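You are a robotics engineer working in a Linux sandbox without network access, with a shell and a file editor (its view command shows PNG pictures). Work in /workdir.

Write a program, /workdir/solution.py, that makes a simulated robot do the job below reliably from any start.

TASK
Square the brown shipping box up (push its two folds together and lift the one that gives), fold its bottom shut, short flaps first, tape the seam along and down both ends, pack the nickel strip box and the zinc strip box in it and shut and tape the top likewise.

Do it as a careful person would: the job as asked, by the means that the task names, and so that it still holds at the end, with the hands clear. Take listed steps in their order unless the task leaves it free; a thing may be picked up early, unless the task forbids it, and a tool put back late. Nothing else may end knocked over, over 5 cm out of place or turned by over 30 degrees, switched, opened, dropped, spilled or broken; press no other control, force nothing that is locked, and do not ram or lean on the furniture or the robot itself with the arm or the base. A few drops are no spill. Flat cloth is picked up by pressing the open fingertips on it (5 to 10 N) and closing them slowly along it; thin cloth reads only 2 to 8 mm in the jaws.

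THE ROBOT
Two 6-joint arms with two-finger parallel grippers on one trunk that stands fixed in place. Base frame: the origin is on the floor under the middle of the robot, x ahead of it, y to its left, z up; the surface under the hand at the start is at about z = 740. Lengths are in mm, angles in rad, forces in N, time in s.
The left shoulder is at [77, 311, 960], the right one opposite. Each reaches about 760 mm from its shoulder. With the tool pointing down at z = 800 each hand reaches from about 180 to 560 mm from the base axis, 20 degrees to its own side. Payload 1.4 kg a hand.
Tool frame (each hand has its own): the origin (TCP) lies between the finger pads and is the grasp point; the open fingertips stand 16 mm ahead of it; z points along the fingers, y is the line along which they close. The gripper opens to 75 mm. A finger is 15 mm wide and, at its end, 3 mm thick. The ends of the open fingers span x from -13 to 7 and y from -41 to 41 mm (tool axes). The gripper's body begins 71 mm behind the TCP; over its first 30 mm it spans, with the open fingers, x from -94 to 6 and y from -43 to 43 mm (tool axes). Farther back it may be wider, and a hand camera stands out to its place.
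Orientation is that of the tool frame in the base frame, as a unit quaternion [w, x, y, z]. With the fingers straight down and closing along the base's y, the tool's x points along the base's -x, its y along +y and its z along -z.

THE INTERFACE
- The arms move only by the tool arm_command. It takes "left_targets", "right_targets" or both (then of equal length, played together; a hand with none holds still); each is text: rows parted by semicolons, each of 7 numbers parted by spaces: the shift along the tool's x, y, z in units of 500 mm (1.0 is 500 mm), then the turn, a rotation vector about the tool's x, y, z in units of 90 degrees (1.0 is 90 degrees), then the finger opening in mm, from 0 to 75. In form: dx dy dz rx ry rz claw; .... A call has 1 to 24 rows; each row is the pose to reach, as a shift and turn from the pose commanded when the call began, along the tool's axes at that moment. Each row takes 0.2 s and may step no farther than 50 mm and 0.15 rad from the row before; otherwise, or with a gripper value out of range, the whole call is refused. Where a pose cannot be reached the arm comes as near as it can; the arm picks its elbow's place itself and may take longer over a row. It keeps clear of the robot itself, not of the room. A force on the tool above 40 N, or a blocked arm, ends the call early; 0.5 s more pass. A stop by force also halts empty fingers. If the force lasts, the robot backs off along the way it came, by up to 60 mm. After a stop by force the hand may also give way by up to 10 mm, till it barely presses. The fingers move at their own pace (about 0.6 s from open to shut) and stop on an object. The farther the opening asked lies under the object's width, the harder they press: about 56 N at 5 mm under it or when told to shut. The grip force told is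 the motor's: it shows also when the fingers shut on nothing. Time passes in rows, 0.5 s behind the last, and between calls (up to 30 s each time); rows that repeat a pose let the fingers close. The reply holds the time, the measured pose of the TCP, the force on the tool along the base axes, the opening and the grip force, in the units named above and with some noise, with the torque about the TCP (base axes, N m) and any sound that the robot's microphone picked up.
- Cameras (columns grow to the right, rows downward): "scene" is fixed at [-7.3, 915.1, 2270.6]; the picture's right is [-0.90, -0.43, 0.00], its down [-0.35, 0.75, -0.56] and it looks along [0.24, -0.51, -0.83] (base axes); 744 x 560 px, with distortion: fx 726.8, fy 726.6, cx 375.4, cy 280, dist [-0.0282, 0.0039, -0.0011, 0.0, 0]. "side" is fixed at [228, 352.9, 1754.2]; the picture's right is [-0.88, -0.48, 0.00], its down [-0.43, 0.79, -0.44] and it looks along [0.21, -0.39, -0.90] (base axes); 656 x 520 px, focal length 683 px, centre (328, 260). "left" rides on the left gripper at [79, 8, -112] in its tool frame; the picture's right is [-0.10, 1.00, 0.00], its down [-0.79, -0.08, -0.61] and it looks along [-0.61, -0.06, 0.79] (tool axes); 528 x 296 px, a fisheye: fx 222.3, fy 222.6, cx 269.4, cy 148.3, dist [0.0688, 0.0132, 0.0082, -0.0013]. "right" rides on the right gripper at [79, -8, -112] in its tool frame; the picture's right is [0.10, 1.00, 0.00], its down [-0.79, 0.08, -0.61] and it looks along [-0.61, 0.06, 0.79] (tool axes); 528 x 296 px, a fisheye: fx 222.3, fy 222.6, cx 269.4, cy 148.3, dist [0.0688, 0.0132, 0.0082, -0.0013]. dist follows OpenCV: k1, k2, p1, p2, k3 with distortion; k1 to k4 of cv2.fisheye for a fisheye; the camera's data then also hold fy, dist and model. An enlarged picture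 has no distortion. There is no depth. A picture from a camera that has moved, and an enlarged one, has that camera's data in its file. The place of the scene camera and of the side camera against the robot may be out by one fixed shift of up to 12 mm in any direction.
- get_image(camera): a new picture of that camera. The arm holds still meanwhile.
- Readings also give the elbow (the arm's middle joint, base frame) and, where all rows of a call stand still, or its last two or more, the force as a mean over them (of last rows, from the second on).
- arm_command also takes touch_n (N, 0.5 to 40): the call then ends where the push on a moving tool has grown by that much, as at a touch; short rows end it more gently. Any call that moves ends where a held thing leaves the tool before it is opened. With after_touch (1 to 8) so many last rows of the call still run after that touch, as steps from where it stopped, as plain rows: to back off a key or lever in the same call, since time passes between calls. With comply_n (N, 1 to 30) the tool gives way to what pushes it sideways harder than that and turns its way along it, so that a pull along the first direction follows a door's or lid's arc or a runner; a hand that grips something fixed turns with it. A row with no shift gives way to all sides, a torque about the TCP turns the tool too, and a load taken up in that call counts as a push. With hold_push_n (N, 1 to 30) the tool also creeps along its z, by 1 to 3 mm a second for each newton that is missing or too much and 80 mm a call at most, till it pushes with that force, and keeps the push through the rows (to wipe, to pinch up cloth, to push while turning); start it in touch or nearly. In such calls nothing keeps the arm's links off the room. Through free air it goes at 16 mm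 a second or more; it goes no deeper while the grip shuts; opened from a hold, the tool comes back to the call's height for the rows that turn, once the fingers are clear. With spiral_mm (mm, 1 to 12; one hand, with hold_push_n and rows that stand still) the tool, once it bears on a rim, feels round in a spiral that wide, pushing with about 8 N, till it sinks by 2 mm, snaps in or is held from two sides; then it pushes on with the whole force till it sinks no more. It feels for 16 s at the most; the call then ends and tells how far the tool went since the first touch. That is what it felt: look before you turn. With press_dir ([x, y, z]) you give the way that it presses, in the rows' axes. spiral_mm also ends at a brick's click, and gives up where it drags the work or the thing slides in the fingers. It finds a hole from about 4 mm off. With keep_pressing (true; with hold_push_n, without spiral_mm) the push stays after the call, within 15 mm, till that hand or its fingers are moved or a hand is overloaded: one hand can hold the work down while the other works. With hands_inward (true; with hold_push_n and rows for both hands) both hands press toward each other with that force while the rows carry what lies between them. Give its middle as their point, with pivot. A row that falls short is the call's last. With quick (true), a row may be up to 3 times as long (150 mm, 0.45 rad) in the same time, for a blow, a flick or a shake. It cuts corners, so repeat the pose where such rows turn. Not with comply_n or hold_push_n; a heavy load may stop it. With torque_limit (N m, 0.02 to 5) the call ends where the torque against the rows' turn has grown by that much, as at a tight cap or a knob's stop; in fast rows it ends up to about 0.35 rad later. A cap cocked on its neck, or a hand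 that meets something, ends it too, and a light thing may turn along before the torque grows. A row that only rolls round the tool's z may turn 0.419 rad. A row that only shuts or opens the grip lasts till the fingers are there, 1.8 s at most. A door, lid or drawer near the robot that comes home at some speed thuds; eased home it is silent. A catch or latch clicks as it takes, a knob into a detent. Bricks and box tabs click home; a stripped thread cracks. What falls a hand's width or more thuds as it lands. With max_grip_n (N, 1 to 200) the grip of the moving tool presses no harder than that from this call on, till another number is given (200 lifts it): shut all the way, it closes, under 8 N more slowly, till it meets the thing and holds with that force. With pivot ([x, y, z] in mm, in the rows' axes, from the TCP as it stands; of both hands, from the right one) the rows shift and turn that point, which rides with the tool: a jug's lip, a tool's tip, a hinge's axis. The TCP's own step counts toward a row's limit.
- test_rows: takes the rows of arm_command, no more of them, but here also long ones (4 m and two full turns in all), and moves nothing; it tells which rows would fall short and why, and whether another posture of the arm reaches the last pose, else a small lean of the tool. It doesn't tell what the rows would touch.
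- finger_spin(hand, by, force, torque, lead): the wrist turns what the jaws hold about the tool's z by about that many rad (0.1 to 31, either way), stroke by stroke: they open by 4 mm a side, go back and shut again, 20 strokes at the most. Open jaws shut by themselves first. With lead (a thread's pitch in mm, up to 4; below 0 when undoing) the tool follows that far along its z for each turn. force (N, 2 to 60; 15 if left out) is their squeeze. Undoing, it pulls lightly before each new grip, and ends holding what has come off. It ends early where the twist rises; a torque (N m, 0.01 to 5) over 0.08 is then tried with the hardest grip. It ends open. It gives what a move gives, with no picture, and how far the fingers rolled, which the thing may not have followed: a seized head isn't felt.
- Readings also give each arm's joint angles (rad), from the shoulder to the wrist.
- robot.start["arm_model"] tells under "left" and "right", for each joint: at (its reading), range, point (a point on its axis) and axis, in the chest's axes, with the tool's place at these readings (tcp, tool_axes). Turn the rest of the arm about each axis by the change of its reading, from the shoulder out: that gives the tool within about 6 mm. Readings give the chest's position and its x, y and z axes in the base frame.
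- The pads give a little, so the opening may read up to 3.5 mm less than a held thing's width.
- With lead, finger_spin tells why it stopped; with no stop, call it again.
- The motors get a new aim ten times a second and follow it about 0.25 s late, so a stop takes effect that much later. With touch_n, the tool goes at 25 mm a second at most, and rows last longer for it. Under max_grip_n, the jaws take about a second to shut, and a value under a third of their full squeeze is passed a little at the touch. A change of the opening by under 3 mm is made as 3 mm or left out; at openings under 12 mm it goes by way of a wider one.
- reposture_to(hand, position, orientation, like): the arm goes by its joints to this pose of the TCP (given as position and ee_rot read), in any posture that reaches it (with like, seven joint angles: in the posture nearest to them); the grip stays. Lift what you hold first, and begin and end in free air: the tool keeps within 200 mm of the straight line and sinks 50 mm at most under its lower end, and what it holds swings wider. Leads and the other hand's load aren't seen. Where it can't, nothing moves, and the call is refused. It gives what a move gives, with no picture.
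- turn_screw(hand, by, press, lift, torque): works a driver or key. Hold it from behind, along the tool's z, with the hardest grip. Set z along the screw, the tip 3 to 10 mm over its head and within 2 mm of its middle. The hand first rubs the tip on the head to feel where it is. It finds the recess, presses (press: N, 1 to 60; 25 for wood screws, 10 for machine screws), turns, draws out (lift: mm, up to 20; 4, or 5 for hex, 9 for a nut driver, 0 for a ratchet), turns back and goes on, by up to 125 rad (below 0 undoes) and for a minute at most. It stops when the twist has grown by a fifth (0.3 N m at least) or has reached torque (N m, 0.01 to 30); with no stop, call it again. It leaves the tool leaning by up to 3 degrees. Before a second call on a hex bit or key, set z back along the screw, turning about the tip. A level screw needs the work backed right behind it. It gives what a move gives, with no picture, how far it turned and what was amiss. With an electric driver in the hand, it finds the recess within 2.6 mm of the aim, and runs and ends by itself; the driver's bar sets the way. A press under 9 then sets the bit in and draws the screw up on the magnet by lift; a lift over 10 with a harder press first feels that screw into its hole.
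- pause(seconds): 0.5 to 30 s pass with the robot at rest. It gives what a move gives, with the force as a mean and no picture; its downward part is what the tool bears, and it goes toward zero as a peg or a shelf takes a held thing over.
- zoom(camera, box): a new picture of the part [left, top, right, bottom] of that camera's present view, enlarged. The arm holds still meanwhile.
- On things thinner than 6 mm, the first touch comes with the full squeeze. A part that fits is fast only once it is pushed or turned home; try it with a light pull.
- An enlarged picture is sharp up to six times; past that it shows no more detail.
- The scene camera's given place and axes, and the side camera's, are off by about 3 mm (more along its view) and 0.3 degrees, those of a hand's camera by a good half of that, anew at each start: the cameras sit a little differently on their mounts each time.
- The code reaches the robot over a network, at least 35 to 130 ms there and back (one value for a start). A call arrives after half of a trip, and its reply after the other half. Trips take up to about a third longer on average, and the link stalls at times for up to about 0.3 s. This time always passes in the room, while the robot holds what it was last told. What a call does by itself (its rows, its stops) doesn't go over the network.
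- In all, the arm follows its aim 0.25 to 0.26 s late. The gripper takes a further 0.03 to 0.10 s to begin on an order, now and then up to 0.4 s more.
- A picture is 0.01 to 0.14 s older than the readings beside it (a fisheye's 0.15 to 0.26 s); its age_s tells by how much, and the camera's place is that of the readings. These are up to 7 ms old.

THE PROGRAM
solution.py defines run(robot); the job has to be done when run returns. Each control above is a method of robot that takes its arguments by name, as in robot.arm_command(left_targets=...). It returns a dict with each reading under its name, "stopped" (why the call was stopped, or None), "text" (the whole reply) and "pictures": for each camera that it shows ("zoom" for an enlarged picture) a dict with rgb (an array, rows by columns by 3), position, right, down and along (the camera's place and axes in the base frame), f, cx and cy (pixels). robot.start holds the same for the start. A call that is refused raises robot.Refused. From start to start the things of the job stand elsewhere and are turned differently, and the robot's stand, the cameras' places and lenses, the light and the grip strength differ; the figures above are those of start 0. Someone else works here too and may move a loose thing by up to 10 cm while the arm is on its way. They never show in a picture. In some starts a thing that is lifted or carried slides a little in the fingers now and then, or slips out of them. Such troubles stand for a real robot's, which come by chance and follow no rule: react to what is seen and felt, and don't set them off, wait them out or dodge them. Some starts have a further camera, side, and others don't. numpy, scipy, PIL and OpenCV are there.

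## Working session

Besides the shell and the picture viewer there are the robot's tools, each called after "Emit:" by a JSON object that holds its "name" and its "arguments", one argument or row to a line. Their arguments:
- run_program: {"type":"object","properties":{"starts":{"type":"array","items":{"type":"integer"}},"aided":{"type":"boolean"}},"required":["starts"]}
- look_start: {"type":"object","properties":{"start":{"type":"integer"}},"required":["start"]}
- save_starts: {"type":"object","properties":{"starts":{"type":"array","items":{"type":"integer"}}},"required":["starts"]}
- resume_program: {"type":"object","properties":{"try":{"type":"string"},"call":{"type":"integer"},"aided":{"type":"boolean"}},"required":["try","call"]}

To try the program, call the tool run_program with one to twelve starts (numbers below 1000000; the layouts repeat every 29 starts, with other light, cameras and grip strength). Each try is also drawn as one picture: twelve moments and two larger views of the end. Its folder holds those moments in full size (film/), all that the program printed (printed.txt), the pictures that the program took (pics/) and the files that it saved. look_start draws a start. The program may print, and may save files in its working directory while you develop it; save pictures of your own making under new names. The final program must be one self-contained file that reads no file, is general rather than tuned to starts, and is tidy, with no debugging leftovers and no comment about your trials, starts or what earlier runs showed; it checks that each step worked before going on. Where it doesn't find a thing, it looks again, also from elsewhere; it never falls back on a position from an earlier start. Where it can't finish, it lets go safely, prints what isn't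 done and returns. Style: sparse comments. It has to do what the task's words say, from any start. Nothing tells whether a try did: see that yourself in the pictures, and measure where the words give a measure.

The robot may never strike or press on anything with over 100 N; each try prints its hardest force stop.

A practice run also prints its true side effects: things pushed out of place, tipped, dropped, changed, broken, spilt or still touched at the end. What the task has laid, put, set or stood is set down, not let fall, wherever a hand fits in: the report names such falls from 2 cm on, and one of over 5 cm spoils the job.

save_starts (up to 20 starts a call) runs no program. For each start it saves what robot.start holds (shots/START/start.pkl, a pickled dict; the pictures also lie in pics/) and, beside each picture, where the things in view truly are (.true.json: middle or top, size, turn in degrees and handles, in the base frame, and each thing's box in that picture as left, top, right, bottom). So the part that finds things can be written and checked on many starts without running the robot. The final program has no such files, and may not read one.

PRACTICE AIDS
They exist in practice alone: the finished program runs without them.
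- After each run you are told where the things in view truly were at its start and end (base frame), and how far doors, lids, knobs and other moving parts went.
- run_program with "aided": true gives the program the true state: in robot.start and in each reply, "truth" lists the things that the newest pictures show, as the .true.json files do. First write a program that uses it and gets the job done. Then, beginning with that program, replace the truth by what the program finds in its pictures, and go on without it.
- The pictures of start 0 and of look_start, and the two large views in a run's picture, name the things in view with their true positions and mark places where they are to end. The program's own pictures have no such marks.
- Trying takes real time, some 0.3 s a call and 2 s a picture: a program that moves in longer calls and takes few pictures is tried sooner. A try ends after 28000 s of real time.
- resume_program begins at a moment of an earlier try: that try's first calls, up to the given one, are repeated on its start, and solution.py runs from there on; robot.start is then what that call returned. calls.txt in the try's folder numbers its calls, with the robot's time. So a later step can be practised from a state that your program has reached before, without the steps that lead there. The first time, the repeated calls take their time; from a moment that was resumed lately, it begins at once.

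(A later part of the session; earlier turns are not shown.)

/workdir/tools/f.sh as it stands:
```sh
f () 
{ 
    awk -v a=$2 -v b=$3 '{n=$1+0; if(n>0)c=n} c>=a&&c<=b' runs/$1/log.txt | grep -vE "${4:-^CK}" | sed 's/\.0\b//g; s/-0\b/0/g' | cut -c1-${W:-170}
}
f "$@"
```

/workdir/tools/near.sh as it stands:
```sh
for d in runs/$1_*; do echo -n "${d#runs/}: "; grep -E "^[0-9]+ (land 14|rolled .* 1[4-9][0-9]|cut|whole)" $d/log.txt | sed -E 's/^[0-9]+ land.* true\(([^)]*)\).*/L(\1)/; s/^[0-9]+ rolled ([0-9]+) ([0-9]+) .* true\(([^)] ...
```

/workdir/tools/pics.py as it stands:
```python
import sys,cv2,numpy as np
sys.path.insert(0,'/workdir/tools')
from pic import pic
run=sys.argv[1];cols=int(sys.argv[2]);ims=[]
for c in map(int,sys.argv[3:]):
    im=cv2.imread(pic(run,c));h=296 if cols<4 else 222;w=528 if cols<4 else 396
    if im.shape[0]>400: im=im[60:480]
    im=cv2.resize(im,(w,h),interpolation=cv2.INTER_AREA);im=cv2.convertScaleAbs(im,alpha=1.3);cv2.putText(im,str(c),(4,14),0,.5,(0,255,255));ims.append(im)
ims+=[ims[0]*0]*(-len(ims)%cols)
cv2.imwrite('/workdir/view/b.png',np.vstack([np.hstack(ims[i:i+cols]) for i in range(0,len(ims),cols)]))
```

View /workdir/view/a.png

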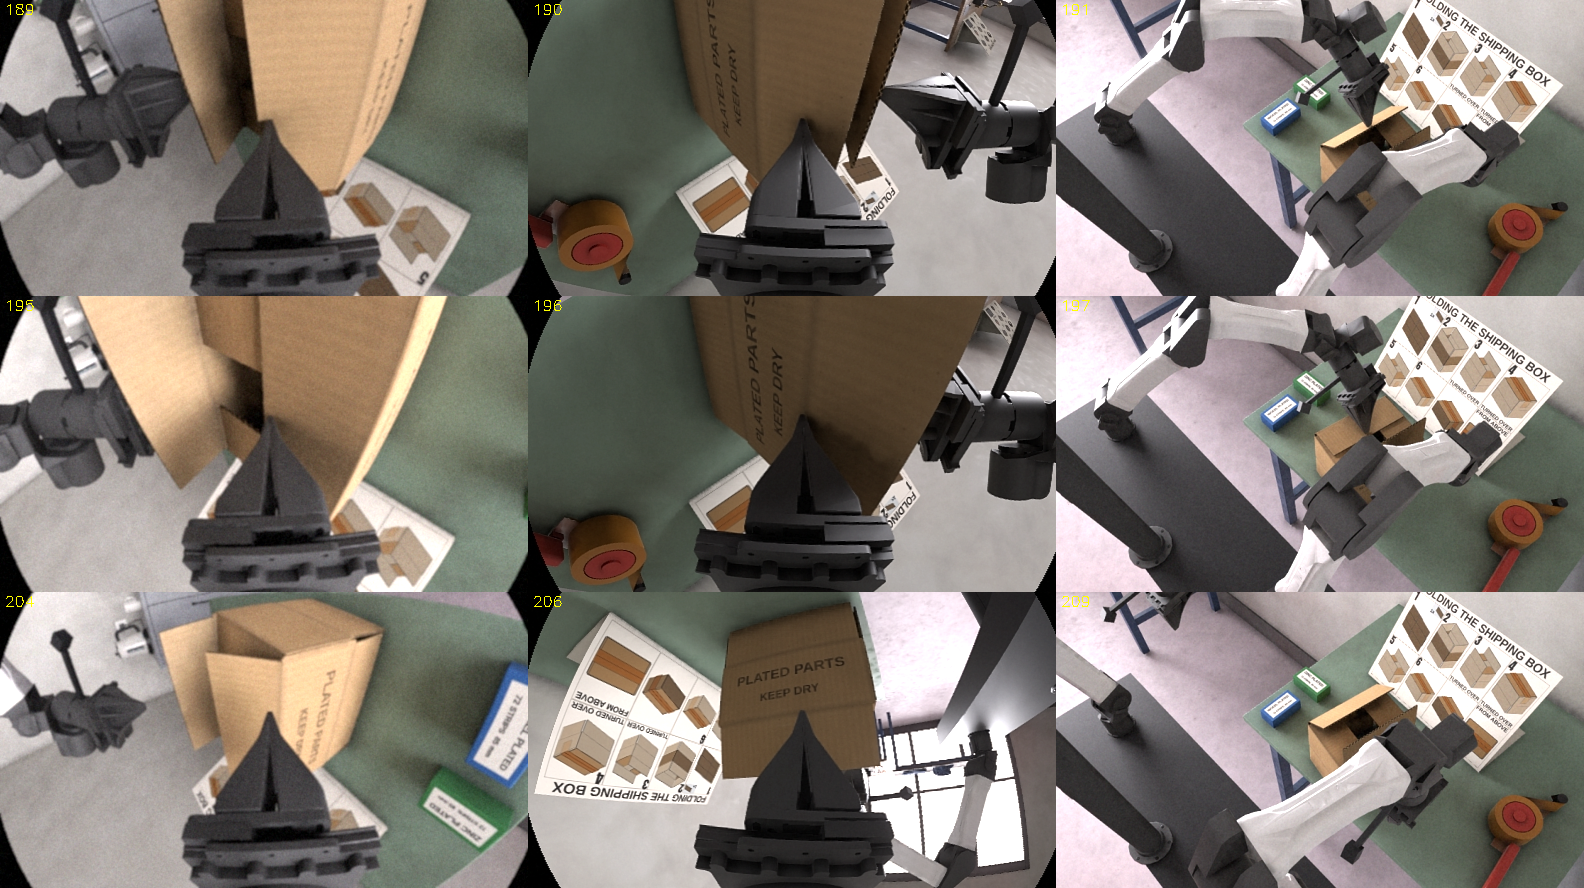

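```bash
cd /workdir; python3 tools/pics.py 114_start163 3 236 237 238 242 243 244; cp view/b.png view/a.png;  python3 tools/pics.py 114_start150 3 222 227 228 229 231 232 233; cat src/b_arm.py
```

```text
# ---------------------------------------------------------------- arms

JOINTS = [0, 1, 3, 4, 5, 6]
STIFFNESS = vec(80, 80, 80, 10, 10, 10)
FRICTION = rad(vec(0.35, 1.2, 1.2, 1.0, 0.9, 0.9))
TIP = vec(0, 0, 15)
BLOCKED = 95  # a command farther than this from the tool would stop the arm


class Chain:
    def __init__(self, model, chest):
        self.home = vec(*model["at"])[JOINTS]
        self.low, self.high = np.array(model["range"])[JOINTS].T
        self.axes = np.array([unit(vec(*model["axis"][i])) for i in JOINTS])
        self.points = np.array(model["point"])[JOINTS] + chest
        self.p = vec(*model["tcp"]) + chest
        self.R = aim(vec(*model["tool_axes"][2]), vec(*model["tool_axes"][0]))
        self.wrist = self.points[5] + self.axes[5] * ((self.points[4] - self.points[5]) @ self.axes[5])

    def links(self, q):
        R, t, axes, points = np.eye(3), np.zeros(3), [], []
        for axis, point, angle in zip(self.axes, self.points, q - self.home):
            axes.append(R @ axis)
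            points.append(R @ point + t)
            R = R @ rot(axis * angle)
            t = points[-1] - R @ point
        return R @ self.p + t, R @ self.R, np.array(axes), np.array(points)

    def pose(self, q):
        return self.links(q)[:2]

    def solve(self, p, R, offsets=0):
        """Joint angles for a pose, and about how many degrees they keep from a limit or a singular posture."""
        A, P, R = self.axes, self.points, R @ self.R.T
        wrist = p + R @ (self.wrist - self.p) - P[0]
        base = turn_about(A[0], self.wrist - P[0], wrist)
        back = rot(-base * A[0])
        wrist, R = back @ wrist + P[0], back @ R
        side = np.arccos(np.clip(R @ A[5] @ A[1], -1, 1)) - np.arccos(A[5] @ A[1])
        side *= np.sign(A[4] @ cross(A[1], A[5]))
        pitch = turn_about(A[1], rot(side * A[4]) @ A[5], R @ A[5])
        roll = turn_about(A[5], self.R[:, 0], rot(-side * A[4]) @ rot(-pitch * A[1]) @ R @ self.R[:, 0])
        span = wrist - rot(pitch * A[1]) @ (self.wrist - P[3]) - P[1]
        upper, fore = P[2] - P[1], P[3] - P[2]
        bend = (span @ span - upper @ upper - fore @ fore) / (2 * norm(upper) * norm(fore))
        elbow = np.arccos(np.clip(bend, -1, 0.985)) - turn_about(A[1], upper, fore)
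        shoulder = turn_about(A[1], upper + rot(elbow * A[1]) @ fore, span)
        q = self.home + [base, shoulder, elbow, pitch - shoulder - elbow, side, roll]
        low, high = self.low + offsets, self.high + offsets
        q = rad(wrap(deg(q - (low + high) / 2))) + (low + high) / 2
        slack = min(deg(np.minimum(q - low, high - q).min()), (0.96 - bend) * 60, (norm((wrist - P[0])[:2]) - 40) / 3.5)
        return np.clip(q, low, high), slack


class Goal:
    """Where the tool point `at` is to be, and the force that it is to exert there."""

    def __init__(self, p, R, gap=None, force=(0, 0, 0), at=TIP):
        self.p, self.R, self.gap, self.force, self.at = vec(*p), R, gap, vec(*force), vec(*at)

    @property
    def tcp(self):
        return self.p - self.R @ self.at

    def but(self, shift=0, **changes):
        goal = Goal(**{**vars(self), **changes})
        goal.p = goal.p + shift
        return goal


def hand_parts(gap):
    """Convex pieces of a hand in its tool frame: two fingers, palm, camera and wrist."""
    finger = ((6, 15, 3), (-8, 15, 3), (6, -10, 11), (-32, -10, 11), (6, -32, 19), (-55, -32, 19), (-95, -52, 20),
              (6, -55, 24), (6, -20, 0), (-45, -20, 0), (6, -55, 0))
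    wide = max(43, gap / 2 + 25)
    parts = [[(x, k * (gap / 2 + width), z) for x, z, width in finger] for k in (-1, 1)]
    parts += [list(product((-95, -45, 6), (-wide, 0, wide), (-56, -90))), list(product((35, 65, 100), (-22, 22), (-100, -138)))]
    parts += [[(-44 + 40 * cos(a), 40 * sin(a), z) for a in range(0, 360, 60) for z in (-110, -160, -205)]]
    return [np.array(part, float) for part in parts]


class Arm:
    """One arm. `error` holds its joint offsets and base shift; poses and goals are corrected by it."""

    def __init__(self, name, reply):
        self.name, self.side = name, 1 if name == "left" else -1
        self.chain = Chain(reply["arm_model"][name], vec(*reply["chest position"]))
        self.error = np.zeros(9)
        self.unload()
        self.read(reply)
        self.resync()
        self.sent, self.adrift = self.chain.pose(self.joints), True

    def unload(self):
        self.load, self.grip, self.mass, self.mass_at, self.held = None, None, 0.0, np.zeros(3), np.zeros((0, 3))

    def read(self, reply):
        self.joints = vec(*reply[self.name + "_joint angles"])[JOINTS]
        self.gap = reply[self.name + "_finger_gap"]

    def resync(self):
        gap = self.goal.gap if hasattr(self, "goal") else 75
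        self.q, self.lead = self.joints + self.error[:6], np.zeros(6)
        self.goal = Goal(self.point(), self.pose()[1], gap)

    def pose(self, q=None):
        p, R = self.chain.pose(self.joints + self.error[:6] if q is None else q)
        return p + self.error[6:], R

    def point(self, at=TIP):
        p, R = self.pose()
        return p + R @ at

    def lag(self):
        return self.point(self.goal.at) - self.goal.p

    def solve(self, goal):
        return self.chain.solve(goal.tcp - self.error[6:], goal.R, self.error[:6])

    def parts(self, q, gap):
        p, R, _, joints = self.chain.links(q)
        limbs = [np.array([a + (b - a) * t + 40 * d for t in (0, 0.3, 0.6, 1) for d in (X, Y, Z, -Y, -Z)])
                 for a, b in (joints[[3, 2]], joints[[2, 1]])]
        return [part + self.error[6:] for part in [h @ R.T + p for h in hand_parts(gap) + [self.held]] + limbs]

    def body(self, q, gap):
        return np.vstack(self.parts(q, gap)[:-1])

    def fold(self, q):
        """The room between the hand's camera and the upper arm."""
        p, R, _, (_, shoulder, elbow, *_) = self.chain.links(q - self.error[:6])
        points, along = hand_parts(0)[3] @ R.T + p - shoulder, unit(elbow - shoulder)
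        return norm(points - np.outer(np.clip(points @ along, 0, norm(elbow - shoulder)), along), axis=1).min() - 30

    def command(self, goal):
        """The pose to send so that the soft joints come to rest at the goal."""
        q = self.solve(goal)[0]
        self.lead = np.clip(self.lead + (q - self.q) / 0.004, -1, 1)
        self.q, self.goal = q, goal
        p, R, axes, points = self.chain.links(q)
        torque = np.cross(axes, p + R @ goal.at - points) @ goal.force
        torque += np.cross(axes, p + R @ self.mass_at - points) @ Z * 9.81 * self.mass
        give = self.lead * FRICTION + torque / 1000 / STIFFNESS
        q = q - self.error[:6] + give / max(1, norm(give @ np.cross(axes, p - points)) / BLOCKED)
        return self.chain.pose(np.clip(q, self.chain.low + 0.005, self.chain.high - 0.005))

    def push(self):
        """The force at the tool point, from how far it is held off its goal."""
        p, R, axes, points = self.chain.links(self.q)
        J = np.cross(axes, p + R @ self.goal.at - points)
        return self.goal.force - np.linalg.solve(J.T @ (J / STIFFNESS[:, None]) / 1000, self.lag())


def between(p0, R0, p1, R1, t):
    return p0 + (p1 - p0) * t, rot(rotvec(R1 @ R0.T) * t) @ R0


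def pieces(*ratios):
    return max(1, int(np.ceil(max(ratios) - 1e-6)))


def worst(margins):
    return -4 * np.log(np.exp(-np.clip(np.hstack(margins), -1000, 45) / 4).sum())


def best_of(options, margins):
    return max(options, key=lambda option: worst(margins(option)))


def optimum(options, steps, margins):
    """The best that a local search finds from the three best options."""
    def cost(x):
        return -worst(margins(vec(*x)))

    results = [minimize(cost, x, method="Nelder-Mead", options={"maxfev": 160, "initial_simplex": np.vstack([x, x + np.diag(steps)])})
               for x in sorted(options, key=cost)[:3]]
    return min(results, key=lambda result: result.fun).x


class Arms:
    def __init__(self, robot):
        self.robot = robot
        self.left, self.right = Arm("left", robot.start), Arm("right", robot.start)
        self.both = (self.left, self.right)
        self.sounds = ""
        self.obstacles = {"shelf": [block((20, 0, 868), (152, 490, 40)), block((0, 0, 1200), (55, 55, 310))],
                          "table": [block((400, 0, TABLE - 100), (900, 1200, 100))]}

    def call(self, control, **arguments):
        reply = getattr(self.robot, control)(**arguments)
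        if "left_position" in reply:
            for arm in self.both:
                arm.read(reply)
        self.sounds += str(reply.get("heard") or "")
        return reply

    def wait(self, seconds):
        for _ in range(pieces(seconds / 30)):
            self.call("pause", seconds=seconds / pieces(seconds / 30))

    def move(self, paths, step=30, turn=0.1, hold=1):
        """Leads each arm's tool through its goals, in step with the other."""
        paths = {arm: [path] if isinstance(path, Goal) else path for arm, path in paths.items()}
        rows = {arm: [] for arm in paths}
        for i in range(max(map(len, paths.values()))):
            legs = {}
            for arm, path in paths.items():
                b, a = path[min(i, len(path) - 1)], arm.goal
                legs[arm] = a.but(p=a.tcp + a.R @ b.at), b.but(gap=a.gap if b.gap is None else b.gap)
            n = max(pieces(norm(b.p - a.p) / step, norm(rotvec(b.R @ a.R.T)) / turn, norm(b.force - a.force) / 2.5)
                    for a, b in legs.values())
            for t in np.arange(1, n + 1) / n:
                poses = {}
                for arm, (a, b) in legs.items():
                    goal = Goal(*between(a.p, a.R, b.p, b.R, t), b.gap, a.force + (b.force - a.force) * t, b.at)
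                    poses[arm] = (*(rows[arm][-1][:2] if rows[arm] else arm.sent), *arm.command(goal))
                m = max(pieces(norm(p1 - p0) / 48, norm(rotvec(R1 @ R0.T)) / 0.145) for p0, R0, p1, R1 in poses.values())
                for arm in paths:
                    rows[arm] += [(*between(*poses[arm], (j + 1) / m), arm.goal.gap) for j in range(m)]
        self.send({arm: r + r[-1:] * hold for arm, r in rows.items()})

    def send(self, rows):
        while count := min(map(len, rows.values())):
            count, targets = pieces(count / pieces(count / 24)), {}
            for arm, part in rows.items():
                p0, R0 = arm.sent
                lines = [np.r_[R0.T @ (p - p0) / 500, rotvec(R0.T @ R) / (np.pi / 2), gap] for p, R, gap in part[:count]]
                targets[arm.name + "_targets"] = "; ".join(" ".join("%.5f" % v for v in line) for line in lines)
            reply = self.call("arm_command", **targets)
            if reply["stopped"]:
                for arm in rows:
                    arm.sent, arm.adrift = arm.chain.pose(arm.joints), True
                    arm.resync()
                raise Trouble("a move was stopped: %s" % reply["stopped"])
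            for arm, key in product(rows, reply):
                if key.startswith(arm.name) and "reach" in key:  # a row that falls short ends the call for both arms
                    arm.adrift, count = True, min(count, *map(int, re.findall(r"row (\d+)", reply[key]) or [count]))
            for arm, part in rows.items():
                arm.sent, rows[arm] = part[count - 1][:2], part[count:]

    def firm_up(self, *arms):
        """Adds the level force that the tools lack to stand at their goals."""
        self.move({arm: arm.goal.but(force=np.r_[np.clip(arm.push()[:2], -6, 6), arm.goal.force[2]]) for arm in arms}, hold=2)

    def grip(self, arm, gap):
        self.move({arm: arm.goal.but(gap=gap)}, hold=4)

    def anchor(self, arm):
        """Makes the commanded pose exactly known; for use in free air."""
        p, R = arm.chain.pose(arm.joints)
        try:
            self.call("reposture_to", hand=arm.name, position=p.tolist(), orientation=to_quaternion(R).tolist(),
                      like=np.insert(arm.joints, 2, 0).tolist())
        except self.robot.Refused:
            return
        arm.resync()
        arm.sent, arm.adrift = (p, R), False

    def clearance(self, arm, postures, gap=None, ignore=()):
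        gap = max(arm.gap, arm.goal.gap) if gap is None else gap
        points = np.vstack([arm.body(q, gap) for q in postures])
        room = distance(points, np.vstack([b for name, b in self.obstacles.items() if name not in ignore]))
        if "arm" not in ignore:
            other = self.right if arm is self.left else self.left
            room = np.minimum(room, norm(points[:, None] - other.body(other.q, other.gap), axis=2).min(1) - 30)
        return np.minimum(room.reshape(len(postures), -1).min(1), [arm.fold(q) for q in postures])

    def margins(self, arm, goals, ignore=(), held=None):
        """How far the goals keep from joint limits and from obstacles, both in about millimetres."""
        postures, slacks = zip(*map(arm.solve, goals))
        before, arm.held = arm.held, arm.held if held is None else held
        room = self.clearance(arm, postures, max(goal.gap or 0 for goal in goals), ignore)
        arm.held = before
        return np.r_[2 * np.array(slacks), room]

    def eased(self, arm, goal):
        """The goal, with the hand leaning towards its shoulder as far as it must to get there."""
        axis = unit(cross(goal.p - arm.chain.points[0], Z))
        return max((goal.but(R=rot(axis * rad(a)) @ goal.R) for a in range(31)), key=lambda g: min(arm.solve(g)[1], 3))

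    def home(self, arm):
        return Goal((290, 330 * arm.side, 1000), Ry(-15) @ DOWN)

    def travel(self, arm, goal, hold=1):
        """Goes to a goal by the joints, over or round what is in the way."""
        def detours(g):
            away = unit(arm.chain.points[0] * (1, 1, 0) - g.p * (1, 1, 0))
            shifts = (70 * Z, -70 * g.R[:, 2], 150 * Z + 30 * away, 60 * Z + 90 * away, 230 * Z + 70 * away)
            return [[]] + [[q] for q, slack in (arm.solve(g.but(s)) for s in shifts) if slack > -12]

        def steps(route):
            return [a + (b - a) * t for a, b in zip(route, route[1:])
                    for n in [pieces(np.abs(b - a).max() / 0.09)] for t in np.arange(1, n + 1) / n]

        if arm.adrift:
            self.anchor(arm)
        end, home = arm.solve(goal)[0], arm.solve(self.home(arm))[0]
        gap = max(arm.gap, arm.goal.gap if goal.gap is None else goal.gap)
        routes = [[arm.q, *a, *m, *b, end] for m in ([], [home]) for a in detours(arm.goal) for b in detours(goal)]
        routes.sort(key=lambda route: np.abs(np.diff(route, axis=0)).max(1).sum() + 0.05 * len(route))
        near = np.minimum(self.clearance(arm, [arm.q, end], gap), 25) - 2
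        best, best_room = None, -np.inf
        for path in map(steps, routes):
            rise = 3 * np.arange(len(path))
            room = (self.clearance(arm, path, gap) - np.minimum(22, np.minimum(near[0] + rise, near[1] + rise[::-1]))).min()
            if room > best_room:
                best, best_room = path, room
            if room >= 0:
                break
        way = [Goal(*arm.pose(q), goal.gap, at=(0, 0, 0)) for q in best[:-1]]
        pace = 0.5 if arm.load else 1
        self.move({arm: way + [goal]}, step=48 * pace, turn=0.145 * pace, hold=hold)
        if arm.adrift:
            self.anchor(arm)
            self.move({arm: goal}, hold=hold)

    def park(self, *arms):
        for arm in arms or self.both:
            self.travel(arm, self.home(arm))
```

View /workdir/view/a.png

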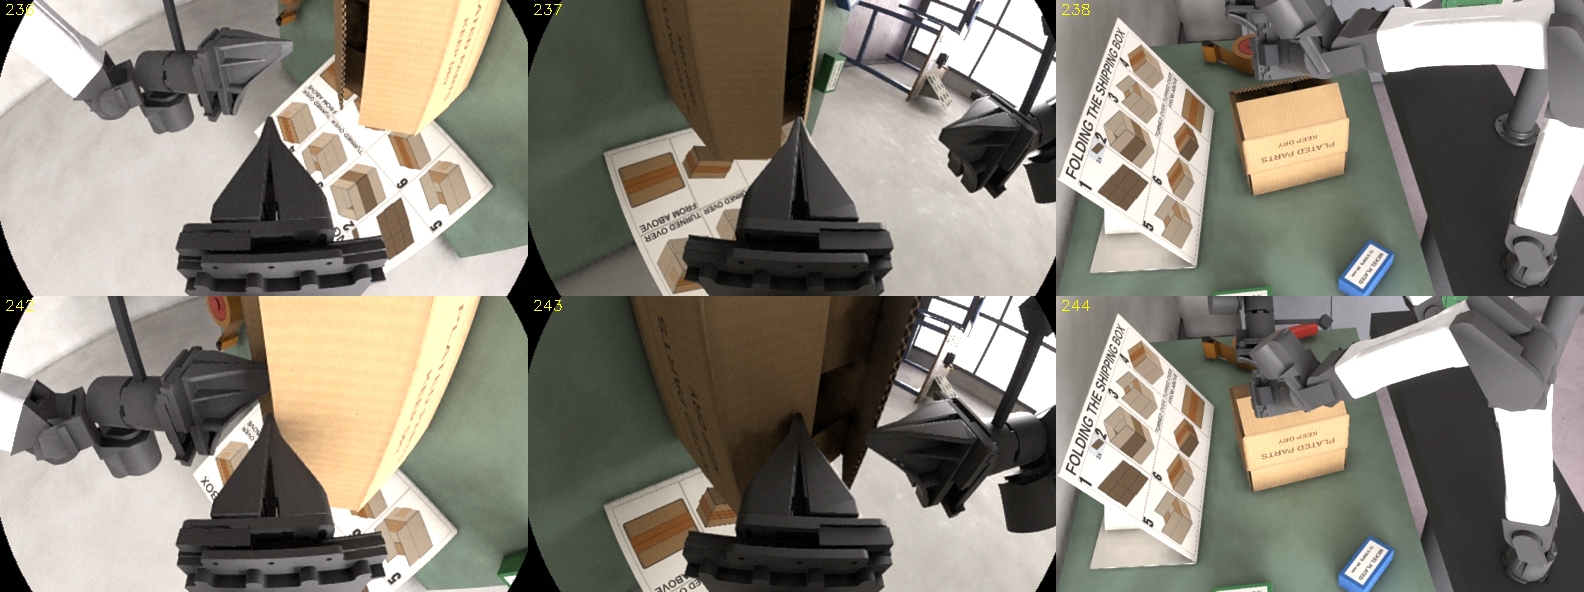

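View /workdir/view/b.png

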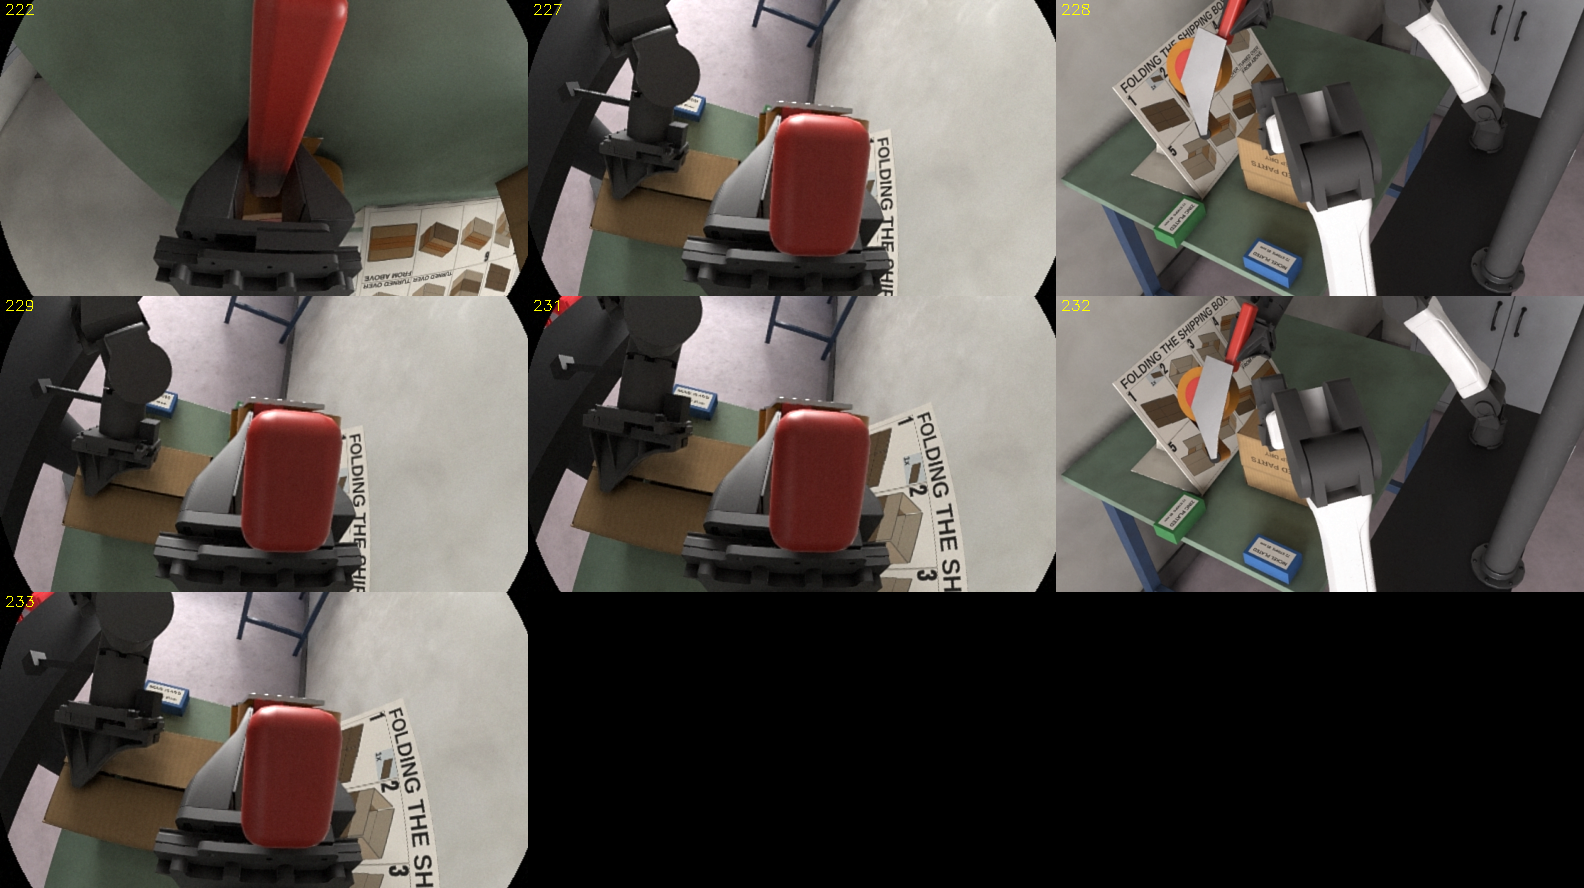

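```bash
cd /workdir; cat src/e_look.py; grep -n "def probe" -A22 dev/dbg.py
```

```text
# ---------------------------------------------------------------- looking about

CAMERA = vec(79, 0, -112)
# Camera places and picture headings that between them show each joint's offset.
SURVEY = {"right": [((220, -300, 1080), 90), ((380, -100, 1080), 90), ((150, -200, 1160), 90),
                    ((150, -200, 1080), 270), ((300, -200, 1080), 270), ((380, -200, 1080), 300)],
          "left": [((300, 200, 1020), 60), ((380, 100, 1080), 60), ((220, 0, 1080), 60),
                   ((220, -100, 1080), 210), ((300, -100, 1080), 240), ((300, 100, 1080), 240)]}
STRIPS = ("nickel", "zinc")
LOOSE = {"gun": (GUN_RED, GUN, "red", 360), "nickel": (STRIP, STRIP, "nickel", 180), "zinc": (STRIP, STRIP, "zinc", 180)}


def viewpoint(place, target, up=180, gap=None):
    """The goal that puts the hand's camera at a place, with the target clear of the fingers."""
    return Goal(place, aim(vec(*target) - place, vec(cos(up), sin(up), 0)) @ Ry(24), gap, at=CAMERA)


class Watcher(Arms):
    def __init__(self, robot):
        super().__init__(robot)
        self.eyes = {arm: Eye(arm.name, arm) for arm in self.both}
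        self.eyes["scene"] = Eye("scene")
        self.places, self.up = {}, "side"
        self.obstacles["leaflet"] = [block((820, 0, 880), (270, 900, 140))]
        self.obstacles["box"] = [block((400, 0, TABLE), (900, 900, 80))]

    def look(self, who, hiding=None):
        eye = self.eyes[who]
        return View(eye, self.call("get_image", camera=eye.name)["pictures"][eye.name], hiding or self.both)

    def look_near(self, arm, hiding=None):
        """A view from the hand for measuring things against the hand itself."""
        view = self.look(arm, hiding)
        view.play, view.mount = 0 * view.play, view.eye.mount
        return view

    def look_from(self, arm, goal):
        self.travel(arm, goal, hold=2)
        return self.look(arm)

    def calibrate(self):
        """Learns the arms' and cameras' errors from many views of the flat carton; returns the views."""
        self.park()
        views = [self.look(who) for who in self.eyes]
        x = search(lying(), views, "card", range(-90, 90, 6))
        target = box_shape("side", x)[:, 0].mean(0)
        views = []
        for arm in self.both:
            goals = [viewpoint(place, target, up) for place, up in SURVEY[arm.name]]
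            views += [self.look_from(arm, goal) for goal in goals if arm.solve(goal)[1] > 0]
            views.append(self.look_from(arm, viewpoint((240, 330 * arm.side - 120, 1120), (430, 310 * arm.side - 140, TABLE))))
            self.park(arm)
        views.append(self.look("scene"))
        fit = Fit(partial(box_shape, "side"), x, (30, 30, 8), views, "card", calibrate=True)
        self.log("calibration", fit.x, fit.score, fit.play.max())
        if fit.score < 0.7 or fit.play.max() > 4.5 or any(good < 0.35 * shown for good, shown in fit.counts if shown > 80):
            raise Trouble("the views of the flat box do not agree")
        inside = corners(fit.blocks * vec(1, 0.8, 0.8, 0.8)[:, None])
        for eye, error in fit.errors.items():
            eye.error, samples = error, []
            for view in (view for view in views if view.eye is eye):
                view.settle(error)
                pixels = view.project(inside)[None]
                samples.append(sample(view.chroma, pixels)[sample(view.depth("card"), pixels) > 0])
            if sum(map(len, samples)) > 20:
                eye.cast = np.median(np.vstack(samples), axis=0) - CARD_CHROMA
        for arm in self.both:
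            arm.resync()
        self.places["box"] = facing(fit.x, views)
        return views

    def survey(self):
        views = self.calibrate()
        self.bounds, self.leaflet = find_table(views, self.places["box"])
        self.obstacles["leaflet"] = on_table(LEAFLET, self.leaflet)
        self.expect(lies(self.places["box"]))
        self.obstacles["box"] = box_shape(*self.expected[0])
        for name in LOOSE:
            self.note(name, self.fit_loose(name, views).x)

    def note(self, name, x):
        self.places[name] = x
        self.obstacles[name] = on_table(LOOSE[name][1], x)

    def gaze(self, arm, target, offsets):
        """A view of the target from the best of some offsets; their y is towards the arm's side."""
        goals = [viewpoint(target + vec(x, y * arm.side, z), target, 180 - turn * arm.side)
                 for x, y, z in offsets for turn in (0, 30, 60, -30)]
        return self.look_from(arm, best_of(goals, lambda goal: np.minimum(self.margins(arm, [goal]), 35)))

    def fit_loose(self, name, views, x=None):
        shape, _, colour, period = LOOSE[name]
        if x is None:
            x = search(shape, views, colour, range(0, period, 6), (450, self.bounds[:, 1].mean()), 450)
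        fit = Fit(lambda x: on_table(shape, x), x, (10, 10, 8), views, colour, reaches=(12, 8, 6, 4, 3, 3), spacing=5)
        fit.good = any(good > max(25, 0.55 * shown) for good, shown in (fit.counts[0], np.sum(fit.counts, axis=0)))
        self.log(name, fit.x, fit.score, fit.matched)
        return fit

    def find_loose(self, name):
        """Looks at the gun or a strip box from above; if it isn't there, looks for it from farther off."""
        arm = self.right if name == "gun" else self.left
        for height in (260, 380, 330):
            x = self.places[name]
            offsets = [(dx, dy, height) for dx in (-70, -140, 0, -210) for dy in (0, 80)]
            views = [self.gaze(arm, vec(x[0], x[1], TABLE + 25), offsets), self.look("scene")]
            fit = self.fit_loose(name, views, x)
            if not fit.good:
                fit = self.fit_loose(name, views)
            self.note(name, fit.x)
            if fit.good and norm(fit.x[:2] - x[:2]) < 60:
                return fit.x
        raise Trouble("the %s was not found" % name)

    def expect(self, *states):
        """Names the states in which the box may be found next, the likeliest first."""
        self.expected = states

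    def note_box(self, up, x):
        self.up, self.places["box"], self.obstacles["box"] = up, x, box_bulk(up, x)

    def fit_box(self, up, x, views):
        spread = (15, 15, 6, 0.3 if x[3] < 4 else 8) if up == "side" else (15, 15, 6, 3, 8, 8, 8, 8)
        fit = Fit(partial(box_shape, up), x, spread, views, "card")
        fit.up = up
        self.log("box", up, fit.x, fit.score, fit.matched)
        return fit

    def find_box(self):
        """Looks at the box from both sides; if it isn't as expected, searches and looks again from higher up."""
        def best(fits):
            return max(fits, key=lambda fit: fit.score - (fit.matched < 60))

        def likeliest(fits):
            return fits[0] if fits[0].score > best(fits).score - 0.04 and fits[0].matched >= 60 else best(fits)

        def searched(up, x):
            blocks = placed(box_shape(up, np.r_[0, 0, 0, x[3:]]), np.eye(3), -TABLE * Z)
            found = search(blocks, views, "card", x[2] + np.arange(-72, 73, 6), x[:2], 200)
            return best(self.fit_box(up, np.r_[found[:2], turn, x[3:]], views) for turn in (found[2], x[2], x[2] - 25, x[2] + 25))

        up, x = self.expected[0]
        shut = up != "side" and x[4] > 45  # the angle of shut flaps shows best from low down
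        for height, aside, least in ((RIM[up] + 105, 250, 0.68) if shut else (1120, 190, 0.68), (1170, 190, 0.58)):
            self.obstacles["box"] = np.vstack([box_bulk(*state) for state in self.expected])
            target = corners(box_shape(*self.expected[0])).mean(0)
            offsets = [(dx, aside + dy, height - target[2]) for dx in (-130, -190, -70) for dy in (0, 60)]
            views = [self.gaze(arm, target, offsets) for arm in self.both]
            self.park()
            views.append(self.look("scene"))
            fits = [self.fit_box(*state, views) for state in self.expected]
            if best(fits).score < 0.75:
                fits = [best([fit, searched(*state)]) for fit, state in zip(fits, self.expected)]
            fit = likeliest(fits)
            if fit.score > least and fit.matched >= 60:
                self.note_box(fit.up, fit.x)
                self.expect((fit.up, fit.x))
                return fit.x
            states = [(up, np.r_[f.x[:3], x[3:]]) for f, (up, x) in zip(fits, self.expected)]
            self.expect(states.pop(fits.index(fit)), *states)
        raise Trouble("the box was not found as it should be")

    def refit_box(self, views, spread, reaches):
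        x = self.places["box"]
        fit = Fit(lambda place: box_shape(self.up, np.r_[place, x[3:]]), x[:3], spread, views, "card", reaches=reaches)
        fit.x = np.r_[fit.x, x[3:]]
        return fit

    def confirm_box(self, *arms):
        """A last look before touching the box, to see that it is still where it was."""
        x = self.places["box"]
        fit = self.refit_box([self.look(who) for who in (*arms, "scene")], (4, 4, 2), (10, 6, 4, 3))
        self.log("confirm", (fit.x - x)[:3], fit.score, fit.counts)
        if fit.score < 0.45 or norm(fit.x[:2] - x[:2]) > 9:
            raise Trouble("the box has been moved")

    def watch_box(self):
        """Sees from the fixed camera whether the box has been dragged."""
        view = self.look("scene")
        view.play = 0 * view.play
        fit = self.refit_box([view], (5, 5, 1.2), (8, 6, 4, 3, 3))
        if fit.score > 0.45 and fit.matched > 30:
            self.places["box"] = fit.x

    def contents(self, x):
        """The strip boxes that are seen in the open box, each with its place along it."""
        view = self.gaze(self.left, vec(*x[:2], TABLE + 40), [(dx, dy, 290) for dx in (0, -40) for dy in (0, 30)])
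        found = {}
        for name in STRIPS:
            points = (GRID[plan_view([view], name, TABLE + 40) > 0] - x[:2]) @ Rz(x[2])[:2, :2]
            points = points[(np.abs(points) < (LONG / 2, SHORT / 2)).all(1)]
            self.log("contents", name, len(points))
            if len(points) > 10:
                found[name] = points[:, 0].mean()
        return found

    def log(self, *a):
        pass

    probe = trace = log


def facing(x, views):
    """The flat carton's place or its half turn, whichever has a dark slot between the upper flaps."""
    def slot(x):
        points = np.array([(along * k, across - 40, 9) for across in range(-12, 13, 2) for along in range(60, 110, 5) for k in (-1, 1)])
        points = points @ Rz(x[2]).T + (*x[:2], TABLE)
        total = 0
        for view in views:
            light = sample(np.where(view.clear, np.log(view.light), np.nan), view.project(points)[None]).reshape(13, -1)
            total += np.nansum(np.minimum(light[0], light[-1]) - light[4:9].min(0))
        return total

    x = max(x, vec(*(x[:2] - 140 * Rz(x[2])[:2, 1]), x[2] + 180), key=slot)
    return vec(*x[:2], wrap(x[2]))
```

```bash
cd /workdir; tools/f.sh 114_start150 249 366 '^CK|confirm|pinch' | grep -vE "box bottom.* 0\.[0-7][0-9] " | cut -c1-130| head -50; echo ...;  tools/f.sh 114_start150 366 510 '^CK|confirm|pinch' | grep -vE "box bottom.* 0\.[0-7][0-9] |^  [a-z0-9]" | cut -c1-200| head -40
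```

```text
259 box bottom (396.7,-88,-1.5,88.1,53,78.8,53.8,82.5) 0.88 246
     T front(399,-17,856) yaw 178 tilt 90 shear 88 B 88/88/53/53 T 0/0/2/-1
259 site bottom (407.5,-117.6,3.6,24.4) -12.1 17.7
259 STEP slide_box bottom
271 swing (407.5,-117.6,3.6,820) -1.37 (-14.6,0.1,-5.9)
     T front(401,-41,856) yaw -172 tilt 90 shear 92 B 89/89/53/53 T 0/0/-1/0
281 site bottom (407.5,-117.6,3.6,24.4) 1.59 17.7
281 STEP slide_box bottom
292 swing (402.8,-121.6,0.8,820) -1.71 (-20.7,-1.1,-6.1)
     T front(394,-44,856) yaw -170 tilt 90 shear 93 B 89/89/53/53 T 0/0/0/1
302 site bottom (407.5,-117.6,3.6,24.4) -7.4 17.7
302 STEP slide_box bottom
313 swing (407.5,-117.6,3.6,820) 0.86 (-17.9,-1.7,-4.8)
     T front(395,-41,856) yaw -170 tilt 90 shear 93 B 89/89/53/53 T 0/0/0/1
323 site bottom (407.5,-117.6,3.6,24.4) -8.6 17.7
323 STEP slide_box bottom
334 swing (407.5,-117.6,3.6,820) 0.54 (-20,-1.9,-4.5)
     T front(397,-40,856) yaw -169 tilt 90 shear 92 B 89/89/52/53 T 0/0/0/1
344 site bottom (407.5,-117.6,3.6,24.4) -17.3 17.7
344 STEP slide_box bottom
355 swing (407.5,-117.6,3.6,820) -2.01 (-20.9,-2.1,-5.8)
     T front(396,-40,856) yaw -169 tilt 90 shear 93 B 89/89/52/53 T 0/0/0/2
365 site bottom (407.5,-117.6,3.6,24.4) -18.4 17.7
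365 STEP seal bottom
...
376 shut (-3.7,20.9,2.9) (-12.7,-12.4,1.7)
379 held (-74.2,-9.9,2.4)
382 gun (452.5,-536.9,1.1) 0.37 92
382 gun (476.5,-535,1.1) 0.98 241
385 gun (480.3,-535.1,0.9) 0.98 228
386 at gun (-9.7,8.8,0.2)
  ! slack -13 right (553,-80,939) (9,52,24,88,30,85)
  ! slack -3 right (545,-78,861) (9,60,24,88,31,87)
  ! slack -2 right (543,-76,861) (9,60,24,87,31,87)
  ! slack -3 right (543,-85,858) (8,60,24,88,31,85)
404 land -167.7 (108.5,2.9,-54.6) -12.2 true(118,-11,-57) err(-9,14,2) raw(-2,22,6) box(-5,7,0) seen 1 (5,4,-2,0) sight 1 40 
416 -177/3 -179/3 -180/4 -186/7 -193/10 -193/2 P0/3.2 true(117,0,-76) err(-10,7,5) raw(-4,21,7) box(-5,7,0) seen 0.9 (4,4,-2,0) sight 1 58
425 -194/7 -188/8 -188/7 -188/7 -187/7 -185/7 P0/4.2 true(116,3,-64) err(-9,7,5) raw(-4,22,7) box(-5,7,0) seen 0.9 (4,4,-2,0) sight 1 59
449 -182/9 -173/11 -165/11 -165/11 -165/11 -165/11 P0/3.6 true(118,9,-43) err(-12,3,4) raw(-5,17,7) box(-6,6,-1) seen 1 (5,4,-2,0) sight 1 43
468 rolled 22 1 -140.5 true(119,9,-22) err(-12,4,4) raw(-7,16,6) box(-6,6,-1) seen 0.9 (4,4,-2,0) sight 1 42
478 land -88 (100.3,-14.3,-9.8) -11.6 true(122,-14,-20) err(-21,-1,10) raw(-9,6,9) box(-7,6,-1) seen 0.6 (8,1,3,0) sight 0.9 115 rip
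  ! slack -11 right (454,-93,1150) (3,39,43,88,23,65)
483 ** snap 
483 TROUBLE the roller has left the seam
  ! slack -14 right (468,-90,1179) (3,45,24,88,23,63)
490 down (11.8,-3.7,7.9) (0.2,0.9,0)
508 box bottom (416.1,-29.2,5.2,89.8,71.1,80.2,51.2,80.5) 0.82 268
     T front(408,41,856) yaw -175 tilt 90 shear 90 B 87/87/52/53 T 0/0/1/0
508 site bottom (407.5,-117.6,3.6,24.4) -7.3 17.7
508 STEP slide_box bottom
```

```bash
cd /workdir; grep -E "calibration|dragged|lags|shut \(|at gun|\*\*|retry|aside|held \(" runs/114_start150/log.txt | cut -c1-200 | head -30; grep -E "at gun|at zinc|at nickel" runs/114_*/log.txt | sed 's#runs/114_start##; s#/log.txt##' | awk '{k=substr($1,1,3); a[k]=a[k] " " substr($3,1,1) $4} END{for(k in a) print k, a[k]}' | sort | cut -c1-330
```

```text
42 calibration (415.6,-163.8,16.1) 0.98 1.83
73 **  stopped in row 7 (left hand): the held thing left the tool; the commanded pose is now the measured one
73 retry a move was stopped: stopped in row 7 (left hand): the held thing left the tool; the commanded pose is now the measured one
99 dragged (4.5,-7.1,7.1) (13.3,1.5,6.8) (0.1,0.4,-4.0) (-1.6,0.5,-4.0)
122   lags (-1.5,-1.3,-0.7) (-5.6,1.5,4.1)
123   lags (-0.3,-1.6,-0.3) (-10.8,2.8,-7.1)
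124   lags (2.5,-6.8,1.3) (-13.1,7.3,-4.7)
126   lags (0.4,-0.5,-0.7) (-7.9,-6.0,-7.3)
127   lags (0.1,0.6,-1.6) (-6.6,-18.2,-7.0)
128   lags (0.1,0.6,-1.6) (-4.1,-27.4,3.5)
129   lags (0.6,0.7,-1.4) (-4.2,8.2,25.7)
130   lags (0.6,0.7,-1.4) (-3.5,14.4,25.0)
205 aside 2.61 77.3
210 shut (-2.6,18.8,3.5) (-9.4,-16.1,1.4)
213 held (-75.7,-10.6,1.6)
220 at gun (-10.4,9.2,-0.8)
376 shut (-3.7,20.9,2.9) (-12.7,-12.4,1.7)
379 held (-74.2,-9.9,2.4)
386 at gun (-9.7,8.8,0.2)
483 ** snap 
627 shut (-4.9,22.4,1.8) (-12.4,-12.1,1.7)
630 held (-75.3,-10.2,2.6)
637 at gun (-9.8,8.2,-0.3)
782 ** snap 
141  n(-2.5,0.2,1.7) z(1.2,-0.4,5.0)
146  z(-3.8,1.1,-0.6) n(-3.1,3.1,-1.8) n(-4.9,3.1,-2.7) n(-7.4,-0.6,-2.1) g(-15.1,-5.3,-2.2) g(-9.6,-3.7,-3.5) n(-10.1,3.4,-3.4) n(-6.3,1.0,-2.7) z(-3.8,0.9,0.7) g(-14.6,-3.2,-5.4) g(-6.5,-8.4,0.2) g(-9.5,-4.8,-1.6) g(-10.3,-4.7,-2.4) g(-10.0,-4.2,-3.6) g(-8.2,-5.3,-2.6) g(-10.1,-5.8,-2.5) g(-8.3,-5.4,-2.7) g(-14.0,-3.2,-4.0)
147  n(-2.9,0.8,-0.8) z(2.0,-1.9,5.6) g(-1.8,-1.0,-0.6) n(-4.9,1.2,-3.3) z(-1.7,-1.7,-0.9) g(-1.3,-1.1,0.2)
149  n(-4.2,2.4,-2.0) z(1.9,-2.2,6.6) g(-10.6,3.7,-0.8) g(-0.6,0.1,0.3) g(0.9,-2.4,0.8) n(-6.8,2.5,-3.8) z(-1.5,1.5,1.6) g(-6.5,-0.7,0.0) g(-7.4,2.0,5.4)
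150  n(-3.6,1.9,-1.0) z(-2.0,-0.0,1.5) z(-2.3,0.6,1.3) g(-10.4,9.2,-0.8) g(-9.7,8.8,0.2) g(-9.8,8.2,-0.3)
152  n(-3.0,0.3,0.5) z(0.3,-1.3,3.4) g(0.1,-1.1,2.0) g(-0.4,-1.3,2.1) g(-1.7,-0.5,1.6) g(-0.5,-1.8,3.4) n(-4.9,1.3,-2.5) z(-2.3,0.5,0.6) g(-1.9,-0.2,2.6) g(-0.8,-0.5,2.3) g(-1.5,0.5,2.6)
153  z(-3.6,0.8,-1.1) n(-2.8,2.9,-2.5) g(-9.0,4.8,-0.8) g(-3.3,-0.1,-0.8) n(-5.9,1.8,-3.5) z(-1.9,0.3,1.5) g(-1.3,1.1,0.4) g(-6.7,2.5,2.2)
156  n(-2.2,1.0,-0.1) z(0.9,1.3,1.6) g(-0.3,-0.4,1.9) n(-2.4,0.9,-1.7) z(1.3,-0.5,-0.1) g(0.4,-0.7,1.4)
160  z(-0.9,1.0,-0.0) n(-2.6,1.4,-2.1) g(-2.9,0.9,-0.4) g(-3.1,3.3,-1.2) n(-2.4,0.7,-0.9) z(-0.8,-2.3,2.3) z(-2.7,0.1,-0.6) g(-4.7,2.3,-1.7) g(-5.6,1.7,-0.3)
163  z(-5.5,2.1,-1.8) g(-3.1,2.3,-1.2) g(-2.3,0.5,-0.1)
164  n(-4.7,3.0,-1.6) z(-4.9,2.7,-0.9) g(-5.3,2.3,-3.2) g(-1.9,-0.5,0.6) n(-2.7,1.9,0.1) z(-5.7,2.1,-1.3) g(-3.3,-0.7,0.1) g(-4.9,2.6,-3.0)
173  z(2.1,-0.2,4.4) n(-1.3,3.2,0.1) g(0.9,-0.2,0.0) n(-0.9,1.4,0.6) n(-1.6,1.2,1.4) z(-5.2,1.8,-1.3) g(1.2,-0.3,0.1)
```

```bash
cd /workdir; tools/f.sh 114_start152 183 257 '^CK|confirm|pinch' | grep -vE "box bottom.* 0\.[0-7][0-9] |^  [a-z0-9]" | cut -c1-200| head -30; echo;  tools/f.sh 114_start152 350 411 '^CK|confirm|pinch' | grep -vE "box bottom.* 0\.[0-7][0-9] |^  [a-z0-9]" | cut -c1-200| head -30; sed -n 1,200p dev/dbg.py | grep -n "probe" 
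```

```text
183 box bottom (424.9,-170,-4.2,87,0.2,78.5,3.7,77.3) 0.93 302
     T front(430,-98,856) yaw 176 tilt 90 shear 88 B 86/86/0/0 T 0/0/0/1
183 site bottom (425.2,-169.9,-4.5,23.6) 16.9 17.4
183 STEP seal bottom
190 long 102.8
194 box bottom (420.7,-168,-3.9,87.1,33.2,78.9,39.2,78) 0.91 210
194 aside 1.62 80.7
199 box bottom (423.3,-167.4,-3.9,87.9,93.5,78,94.8,82.8) 0.81 142
199 shut (-1.5,17.3,0.8) (-2.7,-20.7,1.4)
202 held (-72,-12.3,-2.5)
205 gun (564.8,-448.8,2.7) 0.89 208
208 gun (563.6,-447.1,2.5) 0.90 224
209 at gun (0.1,-1.1,2)
227 land -167.7 (105.1,2.9,-46.2) -3 true(115,-2,-51) err(-10,5,5) raw(-5,11,7) box(-2,2,1) seen 0.9 (6,-4,-1,0) sight 1 59 
236 -169/3 -169/1 -165/0 -164/0 -160/0 -158/0 P2/1 true(114,-3,-31) err(-7,3,1) raw(-8,9,5) box(-2,3,0) seen 0.9 (4,-2,-2,0) sight 0.9 45
240 rolled 10 3 -138.9 true(114,-5,-17) err(-9,4,1) raw(-10,11,6) box(-2,3,1) seen 0.9 (4,-2,-2,0) sight 0.9 45
250 land -88 (97.3,-8.7,13.2) -3.4 true(108,-12,6) err(-10,4,8) raw(-5,6,8) box(-2,2,1) seen 1 (7,-4,0,0) sight 0.9 41 
255 TROUBLE the roller has left the seam
256 ** snap 

350 held (-71.4,-11.8,-1.2)
353 gun (578.8,-449.3,3.1) 0.86 222
356 gun (578.9,-448.3,2.7) 0.88 211
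357 at gun (0.4,-1.3,2.1)
  ! slack -5 right (572,-170,939) (-1,51,24,86,30,89)
375 land -167.7 (102.9,-1.2,-46.9) -2.04 true(112,-7,-55) err(-10,6,8) raw(-2,1,9) box(-3,2,-1) seen 0.9 (7,-2,2,-1) sight 1 62 
384 -170/-1 -171/-1 -170/0 -169/0 -169/0 -167/-4 P1/2 true(114,-5,-46) err(-12,5,6) raw(-8,2,8) box(-1,1,1) seen 0.9 (7,-2,2,0) sight 1 51
393 -163/0 -155/0 -152/0 -151/0 -150/0 -148/-2 P1/2 true(114,-3,-24) err(-10,3,5) raw(-8,1,7) box(-1,0,1) seen 0.9 (8,-1,1,1) sight 1 49
394 rolled 13 2 -134.8 true(114,-2,-16) err(-10,2,4) raw(-8,1,7) box(-2,0,1) seen 0.9 (8,-1,1,1) sight 1 49
404 land -88 (100.6,-24,-5.1) -4 true(113,-26,-8) err(-13,2,2) raw(-3,-3,5) box(-1,0,1) seen 0.9 (8,-2,2,0) sight 0.9 37 
409 TROUBLE the roller has left the seam
  ! slack -2 right (469,-149,1191) (-4,28,46,86,30,82)
410 ** snap 
117:def _probe(s,height):
121:Dev.probe=_probe
124:    if i%6==5: print(s.n,*s.tr,'P%d/%.1f'%(press,pull),s.probe(height))
```

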